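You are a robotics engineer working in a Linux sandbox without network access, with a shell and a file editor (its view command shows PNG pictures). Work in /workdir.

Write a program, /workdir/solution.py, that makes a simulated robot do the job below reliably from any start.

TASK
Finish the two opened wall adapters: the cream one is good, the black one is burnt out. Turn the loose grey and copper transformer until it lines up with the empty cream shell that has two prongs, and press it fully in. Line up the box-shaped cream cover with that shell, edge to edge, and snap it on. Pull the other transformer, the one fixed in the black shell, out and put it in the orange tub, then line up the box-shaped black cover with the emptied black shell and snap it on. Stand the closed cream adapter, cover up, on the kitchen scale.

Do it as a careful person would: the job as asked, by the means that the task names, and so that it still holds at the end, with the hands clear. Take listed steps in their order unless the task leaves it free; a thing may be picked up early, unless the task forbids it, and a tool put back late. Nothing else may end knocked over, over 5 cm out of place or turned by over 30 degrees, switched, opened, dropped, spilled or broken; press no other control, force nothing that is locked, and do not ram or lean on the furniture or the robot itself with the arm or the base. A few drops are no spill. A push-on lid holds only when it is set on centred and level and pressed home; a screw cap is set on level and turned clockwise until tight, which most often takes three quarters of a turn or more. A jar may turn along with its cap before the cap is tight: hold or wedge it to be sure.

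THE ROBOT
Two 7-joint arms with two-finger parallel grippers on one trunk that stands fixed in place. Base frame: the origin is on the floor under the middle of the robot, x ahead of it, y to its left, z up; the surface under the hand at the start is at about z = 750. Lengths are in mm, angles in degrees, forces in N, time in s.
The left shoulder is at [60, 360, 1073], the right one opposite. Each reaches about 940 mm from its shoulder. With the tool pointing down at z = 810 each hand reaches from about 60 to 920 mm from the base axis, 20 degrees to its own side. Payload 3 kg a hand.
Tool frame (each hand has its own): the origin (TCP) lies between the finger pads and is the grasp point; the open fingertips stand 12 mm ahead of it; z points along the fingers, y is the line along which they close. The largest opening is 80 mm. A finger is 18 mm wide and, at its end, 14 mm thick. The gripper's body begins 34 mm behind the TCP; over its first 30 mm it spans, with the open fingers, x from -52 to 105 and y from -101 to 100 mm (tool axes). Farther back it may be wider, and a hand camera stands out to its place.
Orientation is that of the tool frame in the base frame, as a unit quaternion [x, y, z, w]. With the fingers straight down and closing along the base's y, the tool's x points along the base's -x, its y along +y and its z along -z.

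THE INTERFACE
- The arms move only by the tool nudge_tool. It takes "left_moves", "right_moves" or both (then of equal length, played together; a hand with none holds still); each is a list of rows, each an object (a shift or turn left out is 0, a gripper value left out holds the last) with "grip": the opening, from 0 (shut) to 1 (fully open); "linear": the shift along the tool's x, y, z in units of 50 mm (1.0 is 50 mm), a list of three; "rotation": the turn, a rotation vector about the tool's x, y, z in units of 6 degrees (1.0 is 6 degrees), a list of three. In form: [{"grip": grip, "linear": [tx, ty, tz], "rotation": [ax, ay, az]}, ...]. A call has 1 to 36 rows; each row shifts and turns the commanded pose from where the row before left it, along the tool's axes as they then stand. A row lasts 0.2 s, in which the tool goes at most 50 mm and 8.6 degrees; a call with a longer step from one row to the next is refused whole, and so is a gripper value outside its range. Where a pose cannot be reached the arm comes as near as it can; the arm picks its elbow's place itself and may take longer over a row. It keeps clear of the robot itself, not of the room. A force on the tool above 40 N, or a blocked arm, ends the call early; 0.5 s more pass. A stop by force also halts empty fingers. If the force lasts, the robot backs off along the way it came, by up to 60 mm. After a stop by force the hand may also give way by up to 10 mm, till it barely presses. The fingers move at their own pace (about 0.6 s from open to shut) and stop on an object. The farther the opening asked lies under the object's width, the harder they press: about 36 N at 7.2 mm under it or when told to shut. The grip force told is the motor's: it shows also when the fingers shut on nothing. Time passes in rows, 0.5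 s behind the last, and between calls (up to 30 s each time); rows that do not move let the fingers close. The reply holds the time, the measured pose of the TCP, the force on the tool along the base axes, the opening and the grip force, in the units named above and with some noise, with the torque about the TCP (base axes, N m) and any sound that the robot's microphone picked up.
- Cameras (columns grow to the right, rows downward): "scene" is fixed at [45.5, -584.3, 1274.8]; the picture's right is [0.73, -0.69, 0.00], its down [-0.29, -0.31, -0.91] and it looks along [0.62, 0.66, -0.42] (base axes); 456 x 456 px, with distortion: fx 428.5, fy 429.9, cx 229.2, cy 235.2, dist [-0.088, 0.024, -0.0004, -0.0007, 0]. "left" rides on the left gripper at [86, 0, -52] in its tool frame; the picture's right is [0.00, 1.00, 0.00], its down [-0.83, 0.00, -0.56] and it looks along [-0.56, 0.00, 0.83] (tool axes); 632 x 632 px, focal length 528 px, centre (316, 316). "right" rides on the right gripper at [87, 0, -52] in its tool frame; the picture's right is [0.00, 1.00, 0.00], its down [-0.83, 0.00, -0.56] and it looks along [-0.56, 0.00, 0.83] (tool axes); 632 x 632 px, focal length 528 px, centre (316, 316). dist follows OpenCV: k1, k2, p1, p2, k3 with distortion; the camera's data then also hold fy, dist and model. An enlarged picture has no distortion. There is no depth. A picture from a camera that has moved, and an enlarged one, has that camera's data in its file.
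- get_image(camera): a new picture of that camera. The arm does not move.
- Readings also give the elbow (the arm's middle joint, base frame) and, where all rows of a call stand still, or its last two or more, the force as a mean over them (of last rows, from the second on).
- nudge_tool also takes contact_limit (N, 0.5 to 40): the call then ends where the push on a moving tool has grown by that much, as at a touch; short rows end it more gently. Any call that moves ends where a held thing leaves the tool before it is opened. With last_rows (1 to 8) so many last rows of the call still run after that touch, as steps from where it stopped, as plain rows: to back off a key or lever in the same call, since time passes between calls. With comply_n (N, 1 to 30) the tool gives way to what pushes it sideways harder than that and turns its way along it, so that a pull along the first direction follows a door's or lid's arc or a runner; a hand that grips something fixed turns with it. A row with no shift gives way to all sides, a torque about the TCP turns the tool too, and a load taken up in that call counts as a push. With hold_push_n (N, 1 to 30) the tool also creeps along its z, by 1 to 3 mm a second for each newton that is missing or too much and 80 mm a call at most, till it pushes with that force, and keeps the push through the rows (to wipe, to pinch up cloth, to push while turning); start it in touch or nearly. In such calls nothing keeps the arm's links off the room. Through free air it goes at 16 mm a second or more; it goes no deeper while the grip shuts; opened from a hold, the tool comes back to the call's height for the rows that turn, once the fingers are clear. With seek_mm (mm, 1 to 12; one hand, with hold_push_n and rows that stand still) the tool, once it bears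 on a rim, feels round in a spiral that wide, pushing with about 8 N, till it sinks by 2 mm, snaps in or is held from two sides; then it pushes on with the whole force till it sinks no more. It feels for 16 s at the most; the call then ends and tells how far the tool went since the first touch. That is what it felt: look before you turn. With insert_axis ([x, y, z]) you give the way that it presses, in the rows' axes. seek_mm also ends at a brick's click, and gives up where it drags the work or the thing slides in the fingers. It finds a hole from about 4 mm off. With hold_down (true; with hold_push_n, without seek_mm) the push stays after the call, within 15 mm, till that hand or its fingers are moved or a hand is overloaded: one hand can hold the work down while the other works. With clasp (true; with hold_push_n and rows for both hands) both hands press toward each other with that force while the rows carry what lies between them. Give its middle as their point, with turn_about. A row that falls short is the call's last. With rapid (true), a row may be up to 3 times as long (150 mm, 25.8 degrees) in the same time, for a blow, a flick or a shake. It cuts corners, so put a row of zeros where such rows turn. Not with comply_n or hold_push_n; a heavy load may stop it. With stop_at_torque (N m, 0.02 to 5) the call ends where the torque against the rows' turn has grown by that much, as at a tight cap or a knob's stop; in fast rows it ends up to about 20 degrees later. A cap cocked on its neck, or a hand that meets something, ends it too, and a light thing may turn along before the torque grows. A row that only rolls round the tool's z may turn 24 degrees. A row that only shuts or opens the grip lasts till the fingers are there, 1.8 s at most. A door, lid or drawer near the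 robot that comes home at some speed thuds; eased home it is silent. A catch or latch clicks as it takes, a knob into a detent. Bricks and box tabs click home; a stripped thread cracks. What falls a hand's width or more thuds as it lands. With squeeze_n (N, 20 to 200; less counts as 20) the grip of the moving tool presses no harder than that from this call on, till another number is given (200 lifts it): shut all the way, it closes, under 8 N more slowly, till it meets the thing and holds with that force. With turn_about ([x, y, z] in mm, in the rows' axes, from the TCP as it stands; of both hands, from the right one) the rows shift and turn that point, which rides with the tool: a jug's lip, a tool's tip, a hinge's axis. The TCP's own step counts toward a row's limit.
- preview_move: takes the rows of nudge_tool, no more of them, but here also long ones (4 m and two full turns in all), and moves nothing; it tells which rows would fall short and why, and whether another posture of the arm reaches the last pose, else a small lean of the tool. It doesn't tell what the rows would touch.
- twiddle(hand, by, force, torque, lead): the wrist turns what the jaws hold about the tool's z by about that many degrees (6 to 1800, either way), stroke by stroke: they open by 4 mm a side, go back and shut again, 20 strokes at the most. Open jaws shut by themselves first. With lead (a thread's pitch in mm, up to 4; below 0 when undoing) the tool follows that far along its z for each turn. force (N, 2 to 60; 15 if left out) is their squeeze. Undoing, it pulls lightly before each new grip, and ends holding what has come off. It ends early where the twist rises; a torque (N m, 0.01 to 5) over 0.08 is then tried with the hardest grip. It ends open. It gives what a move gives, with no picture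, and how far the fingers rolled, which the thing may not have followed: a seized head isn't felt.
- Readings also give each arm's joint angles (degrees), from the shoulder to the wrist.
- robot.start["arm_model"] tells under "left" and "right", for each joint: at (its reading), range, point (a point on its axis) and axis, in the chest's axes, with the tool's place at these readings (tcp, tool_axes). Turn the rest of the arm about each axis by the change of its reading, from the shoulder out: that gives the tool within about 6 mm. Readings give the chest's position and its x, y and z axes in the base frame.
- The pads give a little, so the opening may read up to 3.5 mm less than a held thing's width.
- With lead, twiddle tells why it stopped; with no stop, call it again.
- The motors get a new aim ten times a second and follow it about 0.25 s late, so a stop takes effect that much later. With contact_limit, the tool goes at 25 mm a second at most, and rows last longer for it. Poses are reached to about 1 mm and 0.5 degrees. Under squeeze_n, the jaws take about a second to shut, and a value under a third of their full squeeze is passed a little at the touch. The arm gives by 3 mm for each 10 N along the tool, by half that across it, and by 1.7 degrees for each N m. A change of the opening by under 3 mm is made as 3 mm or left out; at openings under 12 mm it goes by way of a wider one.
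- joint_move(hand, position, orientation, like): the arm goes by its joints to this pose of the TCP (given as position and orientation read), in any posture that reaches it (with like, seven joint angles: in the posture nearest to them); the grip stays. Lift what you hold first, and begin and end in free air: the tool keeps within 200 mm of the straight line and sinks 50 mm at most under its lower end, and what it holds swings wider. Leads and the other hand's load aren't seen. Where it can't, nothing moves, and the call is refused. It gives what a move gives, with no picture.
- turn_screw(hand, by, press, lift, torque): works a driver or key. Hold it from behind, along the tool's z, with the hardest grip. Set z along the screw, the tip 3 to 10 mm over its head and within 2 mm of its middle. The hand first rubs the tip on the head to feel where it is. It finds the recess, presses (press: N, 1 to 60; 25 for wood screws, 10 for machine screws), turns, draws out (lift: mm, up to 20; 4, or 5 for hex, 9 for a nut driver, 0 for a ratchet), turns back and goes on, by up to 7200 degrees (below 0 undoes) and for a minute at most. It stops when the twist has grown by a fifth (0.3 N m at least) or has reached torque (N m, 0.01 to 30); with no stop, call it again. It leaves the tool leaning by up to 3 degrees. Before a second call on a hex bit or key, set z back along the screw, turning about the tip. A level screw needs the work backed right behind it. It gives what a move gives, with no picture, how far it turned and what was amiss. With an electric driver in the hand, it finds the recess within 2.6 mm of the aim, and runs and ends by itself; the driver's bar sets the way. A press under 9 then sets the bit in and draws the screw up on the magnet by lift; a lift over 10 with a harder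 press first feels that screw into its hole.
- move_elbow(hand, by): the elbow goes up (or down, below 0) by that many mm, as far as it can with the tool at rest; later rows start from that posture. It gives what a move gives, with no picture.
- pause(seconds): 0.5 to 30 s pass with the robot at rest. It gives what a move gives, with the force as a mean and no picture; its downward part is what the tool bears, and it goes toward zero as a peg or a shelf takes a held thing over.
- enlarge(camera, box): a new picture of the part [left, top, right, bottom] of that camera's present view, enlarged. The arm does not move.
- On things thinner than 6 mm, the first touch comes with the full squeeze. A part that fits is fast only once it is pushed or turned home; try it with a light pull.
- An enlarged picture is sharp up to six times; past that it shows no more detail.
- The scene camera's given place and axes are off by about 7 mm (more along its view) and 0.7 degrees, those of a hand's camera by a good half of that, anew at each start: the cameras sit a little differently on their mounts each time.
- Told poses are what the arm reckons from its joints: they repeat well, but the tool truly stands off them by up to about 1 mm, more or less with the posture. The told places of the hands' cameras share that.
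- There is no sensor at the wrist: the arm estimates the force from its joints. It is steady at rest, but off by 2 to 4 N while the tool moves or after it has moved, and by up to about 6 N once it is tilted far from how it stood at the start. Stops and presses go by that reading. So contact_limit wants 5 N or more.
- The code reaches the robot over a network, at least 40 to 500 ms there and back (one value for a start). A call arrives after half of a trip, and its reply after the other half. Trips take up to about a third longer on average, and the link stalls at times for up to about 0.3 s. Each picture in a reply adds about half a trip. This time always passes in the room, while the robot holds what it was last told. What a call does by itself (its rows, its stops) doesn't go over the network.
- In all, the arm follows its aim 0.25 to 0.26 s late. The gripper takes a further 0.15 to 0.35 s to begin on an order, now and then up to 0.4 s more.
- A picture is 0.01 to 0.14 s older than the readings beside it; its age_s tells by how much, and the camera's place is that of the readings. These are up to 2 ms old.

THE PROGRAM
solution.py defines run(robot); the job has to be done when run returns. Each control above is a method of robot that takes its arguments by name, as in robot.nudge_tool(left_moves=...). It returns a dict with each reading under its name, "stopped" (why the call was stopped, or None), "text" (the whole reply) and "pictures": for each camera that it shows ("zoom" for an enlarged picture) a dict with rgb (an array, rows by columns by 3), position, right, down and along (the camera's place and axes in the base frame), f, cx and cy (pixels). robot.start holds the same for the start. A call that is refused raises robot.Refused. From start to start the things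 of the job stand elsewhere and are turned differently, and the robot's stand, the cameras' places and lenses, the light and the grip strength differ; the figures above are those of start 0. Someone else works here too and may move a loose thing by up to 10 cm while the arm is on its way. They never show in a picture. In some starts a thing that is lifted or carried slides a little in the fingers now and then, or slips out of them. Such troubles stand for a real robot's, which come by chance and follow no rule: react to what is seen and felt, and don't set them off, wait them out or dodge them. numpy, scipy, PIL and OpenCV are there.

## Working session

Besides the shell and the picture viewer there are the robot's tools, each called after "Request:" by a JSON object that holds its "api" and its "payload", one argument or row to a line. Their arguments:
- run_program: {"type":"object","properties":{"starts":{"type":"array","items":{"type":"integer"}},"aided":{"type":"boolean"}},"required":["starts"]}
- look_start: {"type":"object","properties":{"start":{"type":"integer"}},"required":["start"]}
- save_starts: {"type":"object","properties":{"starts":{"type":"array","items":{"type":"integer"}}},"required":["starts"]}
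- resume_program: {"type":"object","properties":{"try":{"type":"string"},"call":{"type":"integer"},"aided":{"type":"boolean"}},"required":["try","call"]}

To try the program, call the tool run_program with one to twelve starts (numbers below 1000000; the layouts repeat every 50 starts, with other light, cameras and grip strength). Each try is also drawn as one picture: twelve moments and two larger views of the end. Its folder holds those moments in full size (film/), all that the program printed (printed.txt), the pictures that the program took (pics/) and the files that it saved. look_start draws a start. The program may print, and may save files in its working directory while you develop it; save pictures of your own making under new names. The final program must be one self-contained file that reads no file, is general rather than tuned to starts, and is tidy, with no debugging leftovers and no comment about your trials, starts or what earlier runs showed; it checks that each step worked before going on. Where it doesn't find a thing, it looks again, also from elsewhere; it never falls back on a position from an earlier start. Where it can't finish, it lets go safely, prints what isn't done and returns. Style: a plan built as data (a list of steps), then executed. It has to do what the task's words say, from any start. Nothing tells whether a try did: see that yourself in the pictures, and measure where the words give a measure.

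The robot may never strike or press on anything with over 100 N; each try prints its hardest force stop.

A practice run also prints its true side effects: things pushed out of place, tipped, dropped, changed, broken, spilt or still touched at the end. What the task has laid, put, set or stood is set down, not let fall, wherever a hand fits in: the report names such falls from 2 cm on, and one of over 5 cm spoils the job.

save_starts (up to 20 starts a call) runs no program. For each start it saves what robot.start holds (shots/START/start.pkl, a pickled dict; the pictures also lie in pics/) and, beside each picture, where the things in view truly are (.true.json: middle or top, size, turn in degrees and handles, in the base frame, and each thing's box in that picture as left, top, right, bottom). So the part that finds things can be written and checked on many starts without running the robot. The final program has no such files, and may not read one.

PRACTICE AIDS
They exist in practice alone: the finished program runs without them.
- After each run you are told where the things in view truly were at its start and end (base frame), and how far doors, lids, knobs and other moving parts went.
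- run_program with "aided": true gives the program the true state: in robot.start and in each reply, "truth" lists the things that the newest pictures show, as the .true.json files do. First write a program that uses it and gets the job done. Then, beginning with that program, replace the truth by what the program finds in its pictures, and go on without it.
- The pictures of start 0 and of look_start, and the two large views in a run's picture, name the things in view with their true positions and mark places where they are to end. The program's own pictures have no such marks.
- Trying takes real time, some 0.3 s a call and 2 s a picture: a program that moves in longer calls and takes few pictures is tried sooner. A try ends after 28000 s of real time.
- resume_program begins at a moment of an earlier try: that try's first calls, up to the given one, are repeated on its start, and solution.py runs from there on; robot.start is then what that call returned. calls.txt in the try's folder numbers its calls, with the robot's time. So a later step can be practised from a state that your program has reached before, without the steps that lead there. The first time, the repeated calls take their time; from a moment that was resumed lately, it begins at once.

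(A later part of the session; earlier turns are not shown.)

```bash
cd /workdir; ls; wc -l src/*; cat build.sh; cat src/a_geometry.py src/d_arms.py
```

```text
__pycache__
ba.pkl
ba.py
build.sh
devlib.py
e1.py
e2.py
ed.py
faults.py
geo.py
lay.py
lg.sh
mode.txt
mont.py
mv.sh
my
p1.py
p2.py
p3.py
pics
probe_head.py
runs
shots
solution.py
src
src_v1
src_v2
src_v3
start0
t1.py
t10.py
t11.py
t12.py
t13.py
t14.py
t15.py
t16.py
t17.py
t18.py
t19.py
t2.py
t20.py
t21.py
t22.py
t23.py
t24.py
t25.py
t26.py
t27.py
t28.py
t29.py
t3.py
t4.py
t5.py
t6.py
t7.py
t8.py
t9.py
vis.py
vt.py
   91 src/a_geometry.py
  214 src/b_shapes.py
  377 src/c_vision.py
  148 src/d_arms.py
  211 src/e_bench.py
  443 src/f_worker.py
  281 src/g_job.py
   86 src/z_dev.py
 1851 total
#!/bin/sh
cd /workdir
if [ "$1" = final ]; then cat src/[a-y]_*.py > solution.py; else cat src/[a-z]_*.py > solution.py; fi
python -c "import solution" && wc -l solution.py
"""Finish two opened wall adapters with a two-armed robot.

The job is the list PLAN at the end of this file. Things are found by fitting solid models to
the hand cameras' pictures, and every grasp and every set-down begins with a fresh look.
Lengths are in mm, angles in degrees, forces in N. Poses are 4 x 4 matrices in the base frame.
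"""
import functools
import itertools
from collections import Counter
from dataclasses import dataclass, field

import cv2
import numpy as np
from scipy.optimize import least_squares, linear_sum_assignment
from scipy.spatial import ConvexHull
from scipy.spatial.transform import Rotation

TABLE = 750.0


class Trouble(Exception):
    """An action did not work out; it may be tried again."""


# ---------------------------------------------------------------------------------------- poses

def shift(x=0.0, y=0.0, z=0.0):
    pose = np.eye(4)
    pose[:3, 3] = x, y, z
    return pose


def turn(x=0.0, y=0.0, z=0.0):
    """The pose of a rotation vector."""
    pose = np.eye(4)
    pose[:3, :3] = cv2.Rodrigues(np.radians([x, y, z]).astype(float))[0]
    return pose


def twist(values):
    return shift(*values[:3]) @ turn(*values[3:])


def about(point, motion):
    """A motion in the base's axes, centred on a point."""
    return shift(*point) @ motion @ shift(*np.negative(point))


def invert(pose):
    return np.linalg.inv(pose)


def transform(pose, points):
    return points @ pose[:3, :3].T + pose[:3, 3]


def rotation_vector(pose):
    return Rotation.from_matrix(pose[:3, :3]).as_rotvec(degrees=True)


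def heading(pose):
    """The turn about the vertical, read from the pose's y axis."""
    return np.degrees(np.arctan2(-pose[0, 1], pose[1, 1]))


def lean(pose):
    return np.degrees(np.arccos(np.clip(pose[2, 2], -1, 1)))


def apart(a, b):
    """The distance and the angle between two poses."""
    return np.linalg.norm(a[:3, 3] - b[:3, 3]), np.linalg.norm(rotation_vector(invert(a) @ b))


def within(a, b, distance, angle):
    d, t = apart(a, b)
    return d <= distance and t <= angle


def levelling(up):
    """The shortest turn that makes a roughly upward direction vertical."""
    axis = np.cross(up, (0, 0, 1))
    sine = np.linalg.norm(axis) + 1e-12
    return turn(*axis / sine * np.degrees(np.arctan2(sine, up[2])))


def pointing_down(yaw=0.0, tilt=0.0):
    """Fingers down. At yaw 0 the camera is on the robot's side; a positive tilt raises it."""
    return turn(z=yaw) @ turn(y=180 + tilt)


# ----------------------------------------------------------------------------------------- arms

UPPER_ARM, FOREARM, WRIST, FLANGE = 327.0, 393.0, 88.0, 207.0


class Hand:
    """One arm: its latest readings, what it holds, what it can reach, and its straight moves."""

    def __init__(self, arms, name, start):
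        self.arms, self.name = arms, name
        self.side = 1 if name == "right" else -1
        self.shoulder = np.add(start["chest position"], start["arm_model"][name]["point"][0])
        self.rest = shift(400, -480 * self.side, 1050) @ pointing_down()
        self.posture = list(start[f"{name}_joint angles"])
        self.mount = np.eye(4)
        self.load = None      # the thing held
        self.grasp = None
        self.hold = None      # the tool's pose in that thing's frame
        self.shunned = []     # poses that it has failed to get to
        self.cramped = False  # its posture has kept it from a move
        self.read(start)
        self.lens = invert(self.pose) @ told_camera(start["pictures"][name])

    def read(self, reply):
        self.pose = shift(*reply[f"{self.name}_position"])
        self.pose[:3, :3] = Rotation.from_quat(reply[f"{self.name}_orientation"]).as_matrix()
        self.opening = reply[f"{self.name}_gripper_width"]
        self.force = np.array(reply[f"{self.name}_wrist_force"])
        if self.load:
            self.load.pose = self.pose @ invert(self.hold)

    def look(self):
        picture = self.arms.call("get_image", camera=self.name)["pictures"][self.name]
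        return View(picture, self.pose, self.opening, self.mount)

    def bearing(self, point):
        return np.degrees(np.arctan2(point[1] - self.shoulder[1], point[0] - self.shoulder[0]))

    def roll(self, pose):
        """How far the wrist is rolled at a pose."""
        yaw = heading(levelling(-pose[:3, 2]) @ pose)
        return (self.side * (yaw - self.bearing(pose[:3, 3])) + 135) % 360 - 135

    def facing(self, point, distance, roll, tilt):
        """The pose from which the camera looks straight at a point."""
        down = pointing_down(self.bearing(point) + self.side * roll, tilt)
        return shift(*point) @ down @ shift(*-self.lens[:3, 3] - distance * self.lens[:3, 2])

    def strain(self, pose):
        """How near a pose is to the arm's limits: 0 when it is easy, infinite when out of reach."""
        flange = pose[:3, 3] - FLANGE * pose[:3, 2] - self.shoulder
        along = flange @ pose[:3, 2]
        stretch = np.hypot(along, np.linalg.norm(flange - along * pose[:3, 2]) - WRIST)
        roll = abs(self.roll(pose) - 45) / 147
        if not 190 < stretch < 705 or roll > 1:
            return np.inf
        radius = np.hypot(*flange[:2])
        outward = np.arctan2(pose[:2, 2] @ flange[:2] / radius, -pose[2, 2])
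        forearm = (np.arctan2(WRIST * np.sin(outward) - flange[2], radius - WRIST * np.cos(outward))
                   + np.arccos((stretch ** 2 + FOREARM ** 2 - UPPER_ARM ** 2) / (2 * stretch * FOREARM)))
        if np.degrees(forearm + outward) > 104:   # the wrist bends back no farther
            return np.inf
        across = max(0.0, self.side * pose[1, 3] + 50) / 150
        failed = sum(within(pose, other, 80, 10) for other in self.shunned)
        return max(0.0, (stretch - 620) / 60, (265 - stretch) / 28) ** 2 + 2 * roll ** 6 + across ** 2 + 5 * failed

    def effort(self, goal):
        """A measure of the way from here to a pose."""
        return abs(self.roll(goal) - self.roll(self.pose)) / 120 + apart(self.pose, goal)[0] / 600

    def path(self, goal, pace):
        """Poses along the straight way to a goal, turning the way round that the wrist allows."""
        first, last = (np.array([*pose[:3, 3], *-rotation_vector(levelling(-pose[:3, 2]))[:2],
                                 self.bearing(pose[:3, 3]) + self.side * self.roll(pose)])
                       for pose in (self.pose, goal))
        count = int(max(np.linalg.norm((last - first)[:3]) / pace, np.linalg.norm((last - first)[3:]) / 7)) + 1
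        return [shift(x, y, z) @ turn(lean_x, lean_y) @ pointing_down(yaw)
                for x, y, z, lean_x, lean_y, yaw in np.linspace(first, last, count + 1)]

    def command(self, rows, **options):
        reply = self.arms.call("nudge_tool", **{f"{self.name}_moves": rows}, **options)
        if self.load and self.opening < self.grasp.width - 12:
            thing, self.load = self.load, None
            thing.astray = True
            raise Trouble(f"the {thing.name} slipped out of the fingers")
        if self.load and self.load.parts and "pop" in self.arms.sounds:
            raise Trouble(f"the {self.load.name} came apart")
        return reply

    def move(self, goal, pace=None, touch=None):
        """Go straight to a pose. Given a force, stop at such a touch; tells whether there was one."""
        options = {"contact_limit": touch} if touch else {}
        leaving = goal[2, 3] > self.pose[2, 3] + 20 and within(self.pose, goal, 100, 5)
        for _ in range(4):
            path = self.path(goal, pace or (20.0 if self.load else 40.0))
            rows = [{"linear": (step[:3, 3] / 50).tolist(), "rotation": (rotation_vector(step) / 6).tolist()}
                    for step in (invert(a) @ b for a, b in zip(path, path[1:]))]
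            reply = self.command(rows[:36], **options)
            stop = reply["stopped"]
            if stop and touch and "force" in stop:
                return True
            if stop and not leaving and "left the tool" not in stop:
                break
            if not stop and len(rows) <= 36 and ("out of reach" not in reply["text"] or within(self.pose, goal, 6, 3)):
                return False
        self.shunned.append(goal)
        self.cramped = not stop
        raise Trouble(f"the {self.name} hand did not get where it was sent ({stop or 'out of reach'})")

    def unwind(self):
        """Back out and go to the resting place by the joints, in the posture that the arm had at first."""
        self.cramped = False
        self.command([{"linear": [0, 0, -0.4]}] * 5)
        self.arms.call("joint_move", hand=self.name, position=self.rest[:3, 3].tolist(), like=self.posture,
                       orientation=Rotation.from_matrix(self.rest[:3, :3]).as_quat().tolist())

    def set_opening(self, opening):
        """Move the fingers, and wait until they stand still."""
        for _ in range(4):
            before = self.opening
            self.command([{"grip": opening / 80}])
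            if abs(self.opening - opening) < 1.5 or abs(self.opening - before) < 0.3:
                return


class Arms:
    """The robot's controls, with both hands and the sounds heard so far."""

    def __init__(self, robot):
        self.robot = robot
        self.sounds = ""
        self.right, self.left = self.hands = [Hand(self, name, robot.start) for name in ("right", "left")]

    def other(self, hand):
        return self.left if hand is self.right else self.right

    def call(self, control, **arguments):
        try:
            reply = getattr(self.robot, control)(**arguments)
        except self.robot.Refused as refusal:
            raise Trouble(f"{control} was refused ({refusal})") from refusal
        self.sounds += "".join(line for line in reply["text"].splitlines() if line.startswith("heard"))
        if "left_position" in reply:
            for hand in self.hands:
                hand.read(reply)
        return reply
```

```bash
cd /workdir; cat src/g_job.py
```

```text
# ------------------------------------------------------------------------------------------ job

def identify(views, names, others):
    """Share the best matches out among the named things, so that no two claim the same object."""
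    matches = sorted([(match, row) for row, thing in enumerate(map(new_thing, names))
                      for match in search(views, thing.shape, shift(z=TABLE), others)
                      if match.worth() >= thing.enough], key=lambda pair: -pair[0].worth())
    sites, claims = [], {}
    for match, row in matches:
        column = next((i for i, site in enumerate(sites) if within(site, match.pose, 40, 181)), len(sites))
        sites[column:column + 1] = sites[column:column + 1] or [match.pose]
        claims.setdefault((row, column), match)
    scores = np.zeros((len(names), len(sites)))
    for key, match in claims.items():
        scores[key] = match.worth()
    return {names[row]: claims[row, column].pose
            for row, column in zip(*linear_sum_assignment(scores, maximize=True)) if (row, column) in claims}


def find_things(worker, groups):
    """Find each group of things in turn in pictures of the whole bench."""
    bench = worker.bench
    bench.things.clear()
    worker.survey_views = list(worker.survey())
    for names in groups:
        found = identify([view for _, view in worker.survey_views], names, bench.others())
        for name in names:
            if name not in found:
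                raise Trouble(f"the {name} is not to be seen")
            bench.add(name, found[name])


def map_bench(worker):
    """With the cameras checked, measure the things again in the first pictures, and map the clutter."""
    bench = worker.bench
    for hand, view in worker.survey_views:
        view.remount(hand.mount)
    for thing in bench.things.values():
        matches = [examine_both_ways(view, thing.shape, thing.pose, bench.others(thing), ranges=(12.0, 12.0, 5.0))
                   for _, view in worker.survey_views]
        best = max(matches, key=Match.worth)
        if best.score > thing.enough and best.visible > 0.5:
            thing.pose = best.pose
    for _, view in worker.survey_views:
        bench.note_clutter(view)
    loose = [thing.pose[:2, 3] for thing in bench.things.values() if thing.loose]
    bench.work_area = cv2.convexHull(np.array(loose, np.float32))


# Distance, wrist roll, tilt and sideways shift of the views that check a camera.
STANDS = [(170, -70, 0, 0), (300, -10, 25, -105), (300, -10, 25, 105), (230, 50, -10, 0), (160, 110, 10, 0),
          (220, 170, 20, 0)]


def check_camera(worker, hand, thing):
    """Learn how a hand's camera sits on its mount, from all round one thing."""
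    hand, thing = getattr(worker.arms, hand), worker.bench.things[thing]
    hand.mount = np.eye(4)
    worker.find(thing)
    point = thing.pose[:3, 3] + [0, 0, 25]
    poses = [hand.facing(point, *stand) @ shift(y=aside) for *stand, aside in STANDS]
    views = [worker.view_from(hand, pose) for pose in poses if hand.strain(pose) < 6]
    mount, pose, misfit = calibrated(views, thing.shape, thing.pose, worker.bench.others(thing))
    if misfit > 1.0 or not within(mount, np.eye(4), 20, 2):
        raise Trouble(f"the pictures of the {thing.name} do not agree")
    hand.mount, thing.pose = mount, pose


def snap_on(worker, part, base, seat, lead_in, whole):
    """Set a part on its seat, check that it lies true, and press it until it snaps."""
    bench = worker.bench

    def snapped():
        return "snap" in worker.arms.sounds

    if whole not in bench.things:
        part, base = bench.things[part], bench.things[base]
        if not snapped():
            part, base = worker.standing(part.name), worker.standing(base.name)
            worker.carry(part, Goal([(0, seat)], base, lead_in))
            if not within(part.pose, base.pose @ seat, 4.5, 3.5):
                raise Trouble(f"the {part.name} does not lie true on the {base.name}")
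            miss = (base.pose @ seat - part.pose)[:2, 3]
            worker.press(part, miss * (np.linalg.norm(miss) > 1.3), snapped)
        if not snapped():
            part.astray = True
            raise Trouble(f"the {part.name} did not snap home")
        bench.join(whole, part, base, seat)
    worker.find(bench.things[whole])


HOLDING = Grasp(shift(0, -14, 17) @ pointing_down(90, -28), 62, 80)   # both in the open adapter's frame
PULLING = Grasp(shift(0, 10, 39) @ pointing_down(90, 55), 45, 64)
OFF_SEAT = shift(2, -7)


def pulling_costs(worker, adapter, poses):
    """How hard it is, at each pose of the adapter, for one hand to hold its shell while the other pulls."""
    cost = worker.judge(adapter)
    return [sum(cost(hand, pose @ grasp.hold, grasp.opening)
                for hand, grasp in zip(worker.arms.hands, (HOLDING, PULLING))) for pose in poses]


def pulling_places(worker, adapter):
    spots = [(0, adapter.pose[:3, 3])] + [(2 + extra, point) for extra, point in worker.bench.open_spots(adapter)]
    places = [(extra + abs(yaw + 55) / 30, shift(*point[:2], TABLE) @ turn(z=yaw))
              for extra, point in spots for yaw in range(-55, 0, 15)]
    costs = pulling_costs(worker, adapter, [pose for _, pose in places])
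    return [(extra + cost, pose) for (extra, pose), cost in zip(places, costs) if cost < np.inf]


def pull_apart(worker, adapter):
    """Hold the shell down with one hand, pull the transformer out of its seat, and rest it beside that."""
    holder, puller = worker.arms.hands
    if not worker.close_on(holder, adapter, HOLDING):
        raise Trouble(f"the {adapter.name} has moved")
    standing = adapter.pose
    try:
        if not worker.close_on(puller, adapter, PULLING):
            raise Trouble(f"the {adapter.name} has moved")
        unloaded, slack = holder.force[2], puller.force[2]
        holder.move(shift(z=-4) @ holder.pose, touch=30)
        for _ in range(20):
            if "pop" in worker.arms.sounds or slack - puller.force[2] > 33:
                break
            if holder.force[2] - unloaded < 29:
                holder.move(shift(z=-1) @ holder.pose, touch=30)
            puller.move(shift(z=1.2) @ puller.pose, touch=30)
        if "pop" not in worker.arms.sounds:
            raise Trouble("the transformer did not come loose")
        beside = standing @ OFF_SEAT @ puller.hold
        puller.move(shift(z=6) @ beside, touch=15)
        puller.move(shift(z=-6) @ beside, pace=2, touch=6)
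    finally:
        for hand in (puller, holder):
            if hand.load:
                worker.withdraw(hand)
        adapter.pose = standing


def pull_out(worker, whole, part, base):
    """Stand the open adapter where both hands reach it, and pull its transformer loose."""
    bench = worker.bench
    if whole in bench.things:
        adapter = bench.things[whole]
        if "pop" not in worker.arms.sounds:
            worker.find(adapter)
            worker.standing(whole)
            if not (-60 < heading(adapter.pose) < 0 and pulling_costs(worker, adapter, [adapter.pose])[0] < 16):
                worker.carry(adapter, Goal(pulling_places(worker, adapter)))
            pull_apart(worker, adapter)
        bench.split(adapter, new_thing(part), new_thing(base), OFF_SEAT @ TRANSFORMER_SEAT)
    worker.find(bench.things[part])


def put_in_tub(worker, thing, tub):
    """Set a thing on a free part of the tub's floor."""
    bench = worker.bench
    thing, tub = bench.things[thing], bench.things[tub]

    def inside():
        x, y, z = transform(invert(tub.pose) @ thing.pose, thing.shape.middle)
        return abs(x) < 70 and abs(y) < 87 and z < 50

    if thing.astray:
        worker.find(thing)
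    bench.note_clutter(worker.find(tub))
    graspable = worker.way_costs(thing, [(0, thing.pose)], worker.ways(thing)).min() < np.inf
    if graspable or not inside():
        footprint = np.array(list(itertools.product(range(-36, 37, 4), range(-36, 37, 4), [0])), float)
        spots = [shift(x, y, TUB_FLOOR) for x in (-30, -15, 0, 15, 30) for y in (-45, -22, 0, 22, 45)]
        costs = [80 * under(bench.clutter, transform(tub.pose @ spot, footprint)).mean()
                 + np.linalg.norm(spot[:2, 3]) / 40 for spot in spots]
        worker.carry(thing, Goal([(cost, spot @ turn(z=yaw) @ thing.rest) for cost, spot in zip(costs, spots)
                                  for yaw in range(0, 360, 90)], tub))
        worker.find(tub)
    if not inside():
        raise Trouble(f"the {thing.name} is not in the {tub.name}")


def put_back(worker, thing):
    """Return a thing to where it stood before it was worked on."""
    thing = worker.standing(thing)
    if not within(thing.pose, thing.home, 20, 12):
        worker.carry(thing, Goal([(0, thing.home)]))
    if not within(thing.pose, thing.home, 20, 12):
        raise Trouble(f"the {thing.name} is not back in its place")


def weigh(worker, thing, scale):
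    """Stand a thing on the middle of the scale's pan, away from the end that shows the figures."""
    thing, scale = worker.standing(thing), worker.bench.things[scale]

    def on_pan():
        view = worker.find(scale)
        here, opposite = (busyness(view, scale.pose @ turn(z=yaw) @ SCALE_DISPLAY, range(-25, 26), range(-10, 11))
                          for yaw in (0, 180))
        if opposite > here + 0.04:
            scale.pose = scale.pose @ turn(z=180)
        return not thing.tipped and within(thing.pose, scale.pose @ SCALE_PAN, 20, 181)

    if not on_pan():
        worker.carry(thing, Goal([(0, SCALE_PAN @ turn(z=yaw)) for yaw in range(0, 360, 15)], scale))
        if not on_pan():
            raise Trouble(f"the {thing.name} is not on the middle of the {scale.name}")


def clear_hands(worker):
    for hand in worker.arms.hands:
        worker.rest(hand)


@dataclass(frozen=True)
class Step:
    words: str
    action: object
    arguments: dict = field(default_factory=dict)


PLAN = [
    Step("find the things", find_things, dict(groups=[
        ["tub", "scale", "open black adapter", "loose transformer", "cream cover", "cream shell"], ["black cover"]])),
    Step("check the left camera", check_camera, dict(hand="left", thing="black cover")),
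    Step("check the right camera", check_camera, dict(hand="right", thing="cream cover")),
    Step("map the bench", map_bench),
    Step("press the loose transformer into the cream shell", snap_on,
         dict(part="loose transformer", base="cream shell", seat=TRANSFORMER_SEAT, lead_in=(1.8, -2.5), whole="open cream adapter")),
    Step("snap the cream cover on", snap_on,
         dict(part="cream cover", base="open cream adapter", seat=COVER_SEAT, lead_in=(-1.5, 1.0), whole="cream adapter")),
    Step("pull the transformer out of the black shell", pull_out,
         dict(whole="open black adapter", part="burnt transformer", base="black shell")),
    Step("put that transformer in the orange tub", put_in_tub, dict(thing="burnt transformer", tub="tub")),
    Step("snap the black cover on", snap_on,
         dict(part="black cover", base="black shell", seat=COVER_SEAT, lead_in=(0, 0), whole="black adapter")),
    Step("stand the black adapter as it stood", put_back, dict(thing="black adapter")),
    Step("stand the cream adapter on the scale", weigh, dict(thing="cream adapter", scale="scale")),
    Step("take the hands away", clear_hands),
]
ATTEMPTS = 8


def perform(worker, step):
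    """Try one step; gives the steps that have to be done in its stead, none if it has worked."""
    try:
        worker.free_hands()
        step.action(worker, **step.arguments)
        remaining = []
    except Trouble as trouble:
        print(f"Trouble ({step.words}): {trouble}.")
        remaining = [step]
    broken = worker.note_breakup()
    if broken:
        remaining = [earlier for earlier in PLAN if earlier.arguments.get("whole") == broken] + [step]
    if remaining != [step]:
        worker.arms.sounds = ""
    return remaining


def let_go(worker):
    """Lower anything still held until it rests, release it, and take the hands away."""
    for hand in worker.arms.hands:
        try:
            if hand.load:
                worker.let_down(hand)
            if hand.cramped:
                hand.unwind()
            worker.rest(hand)
        except Trouble as trouble:
            print(f"Trouble (let go): {trouble}.")


def run(robot):
    worker, pending, tries = Worker(robot), list(PLAN), Counter()
    while pending and tries[pending[0].words] < ATTEMPTS:
        tries[pending[0].words] += 1
        pending[:1] = perform(worker, pending[0])
    if pending:
        let_go(worker)
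        print("Not done: " + "; ".join(step.words for step in pending) + ".")
    else:
        print("All steps are done.")
```

```bash
cd /workdir; cat src/f_worker.py
```

```text
# ------------------------------------------------------------------------------------- handling

HOVER = 65.0   # the hand looks at a thing from this far behind its grasp
SURVEY = [(430, 400, 30), (430, 140, 30), (600, 130, 15), (590, 390, 15)]   # camera x, y and tilt
SURVEY_SHIFTS = [shift(), shift(-30, 70) @ turn(z=-15), shift(-30, -70) @ turn(z=15)]
SLIDES = list(itertools.product((0, -8, 8), (0, -8, 8), (0, -14, 14)))   # along the tool's x and z, and about its y


class Worker:
    """Looks for things, picks them up, sets them down and presses them."""

    def __init__(self, robot):
        self.arms = Arms(robot)
        self.bench = Bench()
        self.survey_shifts = itertools.cycle(SURVEY_SHIFTS)
        self.survey_views = []
        self.last_gripped = None

    # Moving about

    def travel(self, hand, goal):
        """Move to a pose over the top of everything, after the other hand has made way."""
        other = self.arms.other(hand)
        if not other.load and goal is not hand.rest:
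            self.rest(other)
        points = gripper_frame(80)
        floor = TABLE + CLUTTER_HEIGHT * np.maximum(self.bench.clutter, not hand.load)
        if hand.load:
            outline = box_frame(list(zip(hand.load.shape.low, hand.load.shape.high)))
            points = np.vstack([gripper_frame(round(hand.opening)), transform(invert(hand.hold), outline)])
        heights = widened(np.maximum(self.bench.heights(hand.load), floor).astype(np.float32), 12) + 18
        path = hand.path(goal, 15)
        lifts = np.array([depth_in(heights, transform(pose, points)) for pose in path])
        level = max(pose[2, 3] + lift for pose, lift in zip(path, lifts)) if lifts.max() > 0 else TABLE
        if level > hand.pose[2, 3] + 2:
            hand.move(shift(z=level - hand.pose[2, 3]) @ hand.pose)
        drop = max(0.0, level - goal[2, 3])
        hand.move(shift(z=drop) @ goal)
        if drop > 2 and hand.move(goal, touch=10):
            hand.move(shift(z=drop) @ goal)
            raise Trouble("the hand met something on its way down")

    def rest(self, hand):
        if not within(hand.pose, hand.rest, 30, 10):
            self.travel(hand, hand.rest)

    def view_from(self, hand, pose):
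        if not hand.load and hand.opening < 79:
            hand.set_opening(80)
        self.travel(hand, pose)
        return hand.look()

    # Finding things

    def survey(self):
        """Pictures of the whole bench, one after another, from other places than the last time."""
        aside = next(self.survey_shifts)
        for hand in self.arms.hands:
            for x, y, tilt in SURVEY:
                camera = shift(x, -hand.side * y, TABLE + 450) @ aside @ pointing_down(0, tilt)
                yield hand, self.view_from(hand, camera @ shift(*-hand.lens[:3, 3]))

    def overlooks(self, thing, distance):
        """Pictures from above a thing's last place, one after another and from different sides."""
        hands = [hand for hand in self.arms.hands if hand.load] or self.arms.hands
        point = [*thing.pose[:2, 3], TABLE + 20]
        options = [(hand.strain(pose) + ((tilt - 30) / 25) ** 2 + abs(roll - hand.roll(hand.pose)) / 300, hand, pose)
                   for hand in hands for roll in range(-60, 181, 30) for tilt in (30, 15, 0)
                   for pose in [hand.facing(point, distance, roll, tilt)]]
        for _ in range(2):
            cost, hand, pose = min(options, key=lambda option: option[0], default=(np.inf, None, None))
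            if cost == np.inf:
                return
            yield self.view_from(hand, pose)
            options = [option for option in options if apart(option[2], pose)[1] > 80]

    def recognise(self, view, thing):
        """Find a thing in a picture, at its last pose or standing near it; tells whether it is there."""
        shape, others = thing.shape, self.bench.others(thing)
        freedoms = ALL_FREEDOMS if thing.propped else ON_TABLE
        match = examine_both_ways(view, shape, thing.pose, others, doubt=0.03, fine=freedoms)
        if match.score < thing.enough + 0.1:
            nudged = examine_around(view, shape, thing.pose, others, 17, fine=freedoms)
            match = nudged if nudged.worth() > match.worth() + 0.03 else match
        if match.visible < 0.25 or match.score < thing.enough - 0.1:
            match = None
        if not (thing.tipped or thing.propped) and (not match or match.score < thing.enough + 0.1):
            for lead in search([view], shape, shift(z=TABLE), others)[:1]:
                found = examine(view, shape, lead.pose, others)
                if (lead.worth() > thing.enough and within(found.pose, thing.pose, 140, 181)
                        and (not match or found.score > match.score + 0.03)):
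                    match = found
        if match:
            thing.pose = match.pose
        return bool(match)

    def recognise_anyhow(self, views, thing):
        """Find a thing that may lie anywhere and on any side; tells whether it is there."""
        shape, others = thing.shape, self.bench.others(thing)

        def best_of(leads):
            leads = sorted([lead for lead in leads if not self.bench.is_another(thing, lead.pose)], key=Match.worth)
            matches = [explore(shape, lead, others) for lead in leads[-5:]]
            return max([match for match in matches if not self.bench.is_another(thing, match.pose)],
                       key=Match.worth, default=Match(None, thing.pose))

        match = best_of([lead for rest in shape.rests[:None if thing.loose else 1]
                         for lead in search(views, shape, shift(z=TABLE) @ rest, others, masked=False)]
                        + [examine(view, shape, pose, others, fine=LEVEL, ranges=(10, 10, 10))
                           for view in views for pose in (thing.pose, self.bench.settled(thing, thing.pose))])
        if thing.loose and match.worth() < thing.enough + 0.12:
            match = max(match, best_of(examine_both_ways(view, shape, pose, others, fine=ALL_FREEDOMS)
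                                       for view in views for pose in leaning_candidates(view, shape, thing.pose[:2, 3])),
                        key=Match.worth)
        if match.worth() < thing.enough - 0.05:
            return False
        flat = examine(match.view, shape, self.bench.settled(thing, match.pose), others)
        thing.propped = flat.score < match.score - 0.05
        thing.pose = match.pose if thing.propped else flat.pose
        return True

    def adjust(self, view, thing):
        """Follow a small shift of a thing that may be half hidden."""
        match = examine(view, thing.shape, thing.pose, self.bench.others(thing), ranges=(3.0, 3.0, 3.0))
        if match.score > thing.enough:
            thing.pose = match.pose

    def find(self, thing):
        """Look for a thing from above its last place and then all over; gives the picture that shows it."""
        views = []
        for view in self.overlooks(thing, 360):
            if not thing.astray and self.recognise(view, thing):
                return view
            views.append(view)
        thing.astray = True
        if not any(hand.load for hand in self.arms.hands):
            for view, other in itertools.product(views[:1], self.bench.things.values()):
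                if other.loose and not other.astray and within(other.pose, thing.pose, 170, 181):
                    self.recognise(view, other)
            for pictures in (views, (view for _, view in self.survey())):
                if self.recognise_anyhow(list(pictures), thing):
                    for view in self.overlooks(thing, 170 if thing.loose else 360):
                        if self.recognise_anyhow([view], thing):
                            thing.astray = False
                            return view
        raise Trouble(f"the {thing.name} is not to be seen")

    def check_load(self, hand, view):
        """Measure how the held thing sits in the fingers; the more it seems to have slid, the more proof it takes."""
        thing = hand.load
        others, middle = self.bench.others(thing), transform(thing.pose, thing.shape.middle)
        freedoms = np.kron(np.eye(2), hand.pose[:3, :3].T)
        sliding, unpitched = freedoms[[0, 2, 4]], freedoms[[0, 1, 2, 3, 5]]

        def worth(match):
            distance, angle = apart(match.pose, thing.pose)
            return match.score - distance / 200 - angle / 100

        matches = [examine(view, thing.shape, thing.pose, others, coarse=sliding, fine=unpitched, ranges=(2, 2, 0.1))]
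        if matches[0].score < thing.enough + 0.1:
            matches += [examine(view, thing.shape, about(middle, twist(slide @ sliding)) @ thing.pose, others,
                                coarse=sliding, fine=freedoms, ranges=(5, 5, 8)) for slide in SLIDES]
        match = max(matches, key=worth)
        if worth(match) > thing.enough - 0.1:
            thing.pose, hand.hold = match.pose, invert(match.pose) @ hand.pose

    # Choosing grasps and places

    def judge(self, thing):
        """A function that gives the cost of putting a hand's gripper at a pose by this thing."""
        heights = widened(self.bench.heights(thing), 4)

        def cost(hand, tool, opening):
            if lean(tool) < 110:
                return np.inf
            strain = max(hand.strain(tool), hand.strain(tool @ shift(z=-HOVER)))
            if strain == np.inf:
                return strain
            points = transform(tool, gripper_frame(round(opening)))
            if max(depth_in(heights, points - step * tool[:3, 2]) for step in (0, 25)) > -2:
                return np.inf
            cluttered = under(self.bench.clutter, points[points[:, 2] < TABLE + CLUTTER_HEIGHT]).any()
            return strain + 3 * cluttered + ((180 - lean(tool)) / 20) ** 2

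        return cost

    def ways(self, thing):
        return list(itertools.product(self.arms.hands, thing.grasps))

    def way_costs(self, thing, places, ways):
        """For each (cost, pose) of a thing and each (hand, grasp), the cost of holding it there that way."""
        cost = self.judge(thing)
        return np.array([[extra + grasp.risk + cost(hand, pose @ grasp.hold, grasp.opening) for hand, grasp in ways]
                         for extra, pose in places]).reshape(len(places), len(ways))

    def open_places(self, thing, rest):
        """Places on the table for a thing lying on one of its sides."""
        return [(cost, shift(*point) @ turn(z=yaw) @ rest)
                for cost, point in self.bench.open_spots(thing)[:10 if thing.tipped else 30]
                for yaw in range(0, 360, 30)]

    def stopovers(self, thing, goal):
        """Places on the table from which a new grasp gets a thing to its goal."""
        ways = self.ways(thing)
        onward = self.way_costs(thing, goal.poses(), ways).min(0, initial=np.inf)
        places = self.open_places(thing, thing.rest)
        costs = self.way_costs(thing, places, list(itertools.compress(ways, onward < np.inf)))
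        costs = (costs + onward[onward < np.inf]).min(1, initial=np.inf)
        return Goal([(cost, pose) for cost, (_, pose) in zip(costs, places) if cost < np.inf])

    def best_place(self, hand, goal):
        """The place of a goal to which the hand gets its load most easily, or None."""
        cost = self.judge(hand.load)
        options = [(extra + cost(hand, place @ hand.hold, hand.grasp.opening) + hand.effort(place @ hand.hold), place)
                   for extra, place in goal.poses()]
        total, place = min(options, key=lambda option: option[0], default=(np.inf, None))
        return place if total < np.inf else None

    # Picking up and setting down

    def close_on(self, hand, thing, grasp):
        """Look at a thing, go in and shut the fingers on it; False if it lies elsewhere than thought."""
        expected, hand.grasp, self.last_gripped = thing.pose, grasp, thing
        self.travel(hand, expected @ grasp.hold @ shift(z=-HOVER))
        hand.set_opening(grasp.opening)
        hidden = self.arms.other(hand).load is not thing and not self.recognise(hand.look(), thing)
        if hidden:
            self.find(thing)
        if not within(thing.pose, expected, 10, 8):
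            return False
        tool = thing.pose @ grasp.hold
        if hidden:
            self.travel(hand, tool @ shift(z=-HOVER))
            hand.set_opening(grasp.opening)
        hand.move(tool @ shift(z=-35))
        blocked = hand.move(tool, touch=8)
        if not blocked:
            hand.set_opening(0)
        if blocked or abs(hand.opening - grasp.width) > 6:
            self.withdraw(hand)
            thing.astray = self.arms.other(hand).load is not thing
            raise Trouble(f"the fingers did not get hold of the {thing.name}")
        missed = (invert(tool) @ hand.pose)[:3, 3]
        hand.load, hand.hold = thing, grasp.hold @ shift(missed[0], 0, missed[2])
        thing.pose, thing.propped = hand.pose @ invert(hand.hold), False
        if thing.home is None:
            thing.home = thing.pose
        return True

    def withdraw(self, hand):
        """Open the fingers and back away along them."""
        hand.load = None
        hand.set_opening(hand.grasp.opening)
        hand.move(hand.pose @ shift(z=-HOVER), pace=20)

    def take(self, thing, goal):
        """Grip a thing in the way that best suits its goal; gives the hand, or None to plan anew."""
        ways = self.ways(thing)
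        here = self.way_costs(thing, [(0, thing.pose)], ways)[0]
        ways, here = list(itertools.compress(ways, here < np.inf)), here[here < np.inf]
        if not ways:
            self.drag_free(thing)
            return None
        total = here + self.way_costs(thing, goal.poses(), ways).min(0, initial=np.inf)
        if total.min() == np.inf:
            total = here + self.way_costs(thing, self.stopovers(thing, goal).places, ways).min(0, initial=np.inf)
        if total.min() == np.inf:
            thing.astray = True
            raise Trouble(f"no way was found to get the {thing.name} to its place")
        hand, grasp = ways[total.argmin()]
        return hand if self.close_on(hand, thing, grasp) else None

    def line_up(self, hand, goal):
        """Bring the held thing just over the best place of a goal, by sight; gives that place or None."""
        sighted = not (goal.base and goal.base.loose)
        for _ in range(7):
            place = self.best_place(hand, goal)
            if place is None:
                return None
            tool = place @ hand.hold
            self.travel(hand, shift(z=38) @ tool if sighted else shift(z=60) @ tool @ shift(x=-22))
            view = hand.look()
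            self.check_load(hand, view)
            if sighted:
                if within(place @ hand.hold, tool, 4, 4):
                    return place
            else:
                expected = goal.base.pose
                if not self.recognise(view, goal.base):
                    self.find(goal.base)
                sighted = within(goal.base.pose, expected, 10, 8)
        raise Trouble(f"the {hand.load.name} could not be lined up")

    def lower(self, hand, place, lead_in):
        """Lower the held thing by feel; tells whether it has come to rest at the height of its place."""
        tool, beside = place @ hand.hold, place @ shift(*lead_in) @ hand.hold
        hand.move(shift(z=hand.pose[2, 3] - tool[2, 3]) @ beside)
        touched = (hand.move(shift(z=7) @ beside, touch=7) or hand.move(shift(z=5) @ tool, touch=7)
                   or hand.move(shift(z=-10) @ tool, pace=2, touch=6))
        return touched and abs(hand.load.pose[2, 3] - place[2, 3]) < 8

    def put(self, hand, goal):
        """Set the held thing down at a goal and look at it there; False if this grasp cannot."""
        thing = hand.load
        for _ in range(3):
            place = self.line_up(hand, goal)
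            if place is None:
                return False
            if self.lower(hand, place, goal.lead_in):
                self.withdraw(hand)
                thing.pose = place
                view = hand.look()
                if not self.recognise(view, thing):
                    self.find(thing)
                elif goal.base and goal.base.loose:
                    self.adjust(view, goal.base)
                return True
            hand.move(shift(z=35) @ hand.pose)
        raise Trouble(f"the {thing.name} does not come to rest at the right height")

    def carry(self, thing, goal):
        """Get a thing to a goal, by way of the table where one grasp does not do."""
        for _ in range(6):
            hand = next((hand for hand in self.arms.hands if hand.load is thing), None) or self.take(thing, goal)
            if hand is None:
                continue
            if self.put(hand, goal):
                return
            if not self.put(hand, self.stopovers(thing, goal)):
                break
        raise Trouble(f"the {thing.name} could not be brought to its place")

    def standing(self, name):
        """The named thing, after it has been found and stood up again if it had fallen."""
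        thing = self.bench.things[name]
        if thing.astray:
            self.find(thing)
        upright, on_end = thing.shape.rests[:2]
        for _ in range(4):
            if not thing.tipped:
                return thing
            places = self.open_places(thing, upright)
            if thing.shape.side_down(thing.pose) > 2:
                places += [(cost + 5, pose) for cost, pose in self.open_places(thing, on_end)]
            self.carry(thing, Goal(places))
        raise Trouble(f"the {name} could not be stood up")

    def let_down(self, hand):
        """Lower the held thing where it is until it rests on something, and release it."""
        thing = hand.load
        gap = transform(thing.pose, thing.shape.corners)[:, 2].min() - TABLE
        hand.move(shift(z=-gap - 15) @ hand.pose, pace=4, touch=6)
        self.withdraw(hand)
        thing.astray = True

    def free_hands(self):
        """Set down whatever is held, and get each arm out of a cramped posture."""
        for hand in self.arms.hands:
            if hand.cramped:
                hand.unwind()
            try:
                if hand.load:
                    self.put(hand, Goal(self.open_places(hand.load, hand.load.rest)))
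            finally:
                if hand.load:
                    self.let_down(hand)

    def note_breakup(self):
        """If the thing last gripped was heard to come apart, treat its parts singly again; gives its name."""
        whole = self.last_gripped
        if not (whole and whole.parts and "pop" in self.arms.sounds):
            return None
        part, base, seat = whole.parts
        self.bench.split(whole, part, base, seat)
        part.astray, base.astray = True, base.pose[2, 3] > TABLE + 5
        for hand in self.arms.hands:
            if hand.load is whole:
                hand.load, hand.hold, part.astray = part, invert(seat) @ hand.hold, False
        self.last_gripped = None
        return whole.name

    # Working with shut fingers

    def touch_top(self, thing):
        """Rest the shut fingertips on the middle of a thing; gives the hand and its force reading before."""
        cost = self.judge(thing)
        top = shift(*transform(thing.pose, thing.shape.middle)[:2],
                    transform(thing.pose, thing.shape.corners)[:, 2].max() + 12.5)
        tools = [top @ pointing_down(heading(thing.pose) + yaw) for yaw in range(0, 360, 90)]
        options = [(cost(hand, tool, 0) + apart(hand.pose, tool)[1] / 90 + apart(hand.pose, tool)[0] / 200, hand, tool)
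                   for hand in self.arms.hands for tool in tools]
        total, hand, tool = min(options, key=lambda option: option[0])
        if total == np.inf:
            raise Trouble(f"the top of the {thing.name} is out of reach")
        self.travel(hand, shift(z=25) @ tool)
        hand.set_opening(0)
        hand.move(shift(z=8) @ tool)
        unloaded = hand.force
        if not hand.move(shift(z=-8) @ tool, pace=2, touch=6) or abs(hand.pose[2, 3] - tool[2, 3]) > 4:
            hand.move(shift(z=HOVER) @ tool)
            thing.astray = True
            raise Trouble(f"the top of the {thing.name} was not felt where it should be")
        return hand, unloaded

    def press(self, thing, slide, snapped):
        """Slide a thing a little by its top and press it down, harder and harder, until it has snapped home.

        The arm is steered against its drift under the load. At full force it feels round in a small circle.
        """
        hand, unloaded = self.touch_top(thing)
        spot = hand.pose[:2, 3] + slide
        stages = [(spot, force) for force in (7, 7, 11, 15, 19, 23, 27, 30, 32, 32)]
        stages += [(spot + 2.5 * np.array([np.cos(a), np.sin(a)]), 32) for a in np.arange(9) * np.pi / 4]
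        for aim, force in stages:
            if snapped() and force > 15:
                break
            felt = hand.force - unloaded
            step = [*aim - hand.pose[:2, 3] + felt[:2] / 4, max((felt[2] - force) / 2.8, -4)]
            hand.move(shift(*step) @ hand.pose, touch=30)
        hand.move(shift(z=HOVER) @ hand.pose)

    def drag_free(self, thing):
        """Slide a thing that the fingers cannot get round by its top: to where they can, else into the open."""
        room = self.bench.room(thing)
        outline = transform(thing.pose, box_frame(list(zip(thing.shape.low, thing.shape.high))))
        options = []
        for length, angle in itertools.product((50, 90, 130), np.arange(16) * np.pi / 8):
            way = length * np.array([np.cos(angle), np.sin(angle), 0])
            spare = [under(room, outline + share * way).min() for share in np.linspace(0.2, 1, 5)]
            if min(spare) > 2:
                inside = cv2.pointPolygonTest(self.bench.work_area, thing.pose[:2, 3] + way[:2], True)
                grip = self.way_costs(thing, [(0, shift(*0.85 * way) @ thing.pose)], self.ways(thing)).min()
                options.append((min(grip, 30 - min(spare[-1], 60) / 10) + (length - inside) / 50, way))
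        if not options:
            raise Trouble(f"the fingers cannot get round the {thing.name}")
        _, way = min(options, key=lambda option: option[0])
        hand, _ = self.touch_top(thing)
        pressing = shift(z=-2.5) @ hand.pose
        hand.move(pressing)
        hand.move(shift(*way) @ pressing, pace=6)
        hand.move(shift(z=HOVER) @ hand.pose)
        thing.pose = shift(*way) @ thing.pose
        self.find(thing)
```

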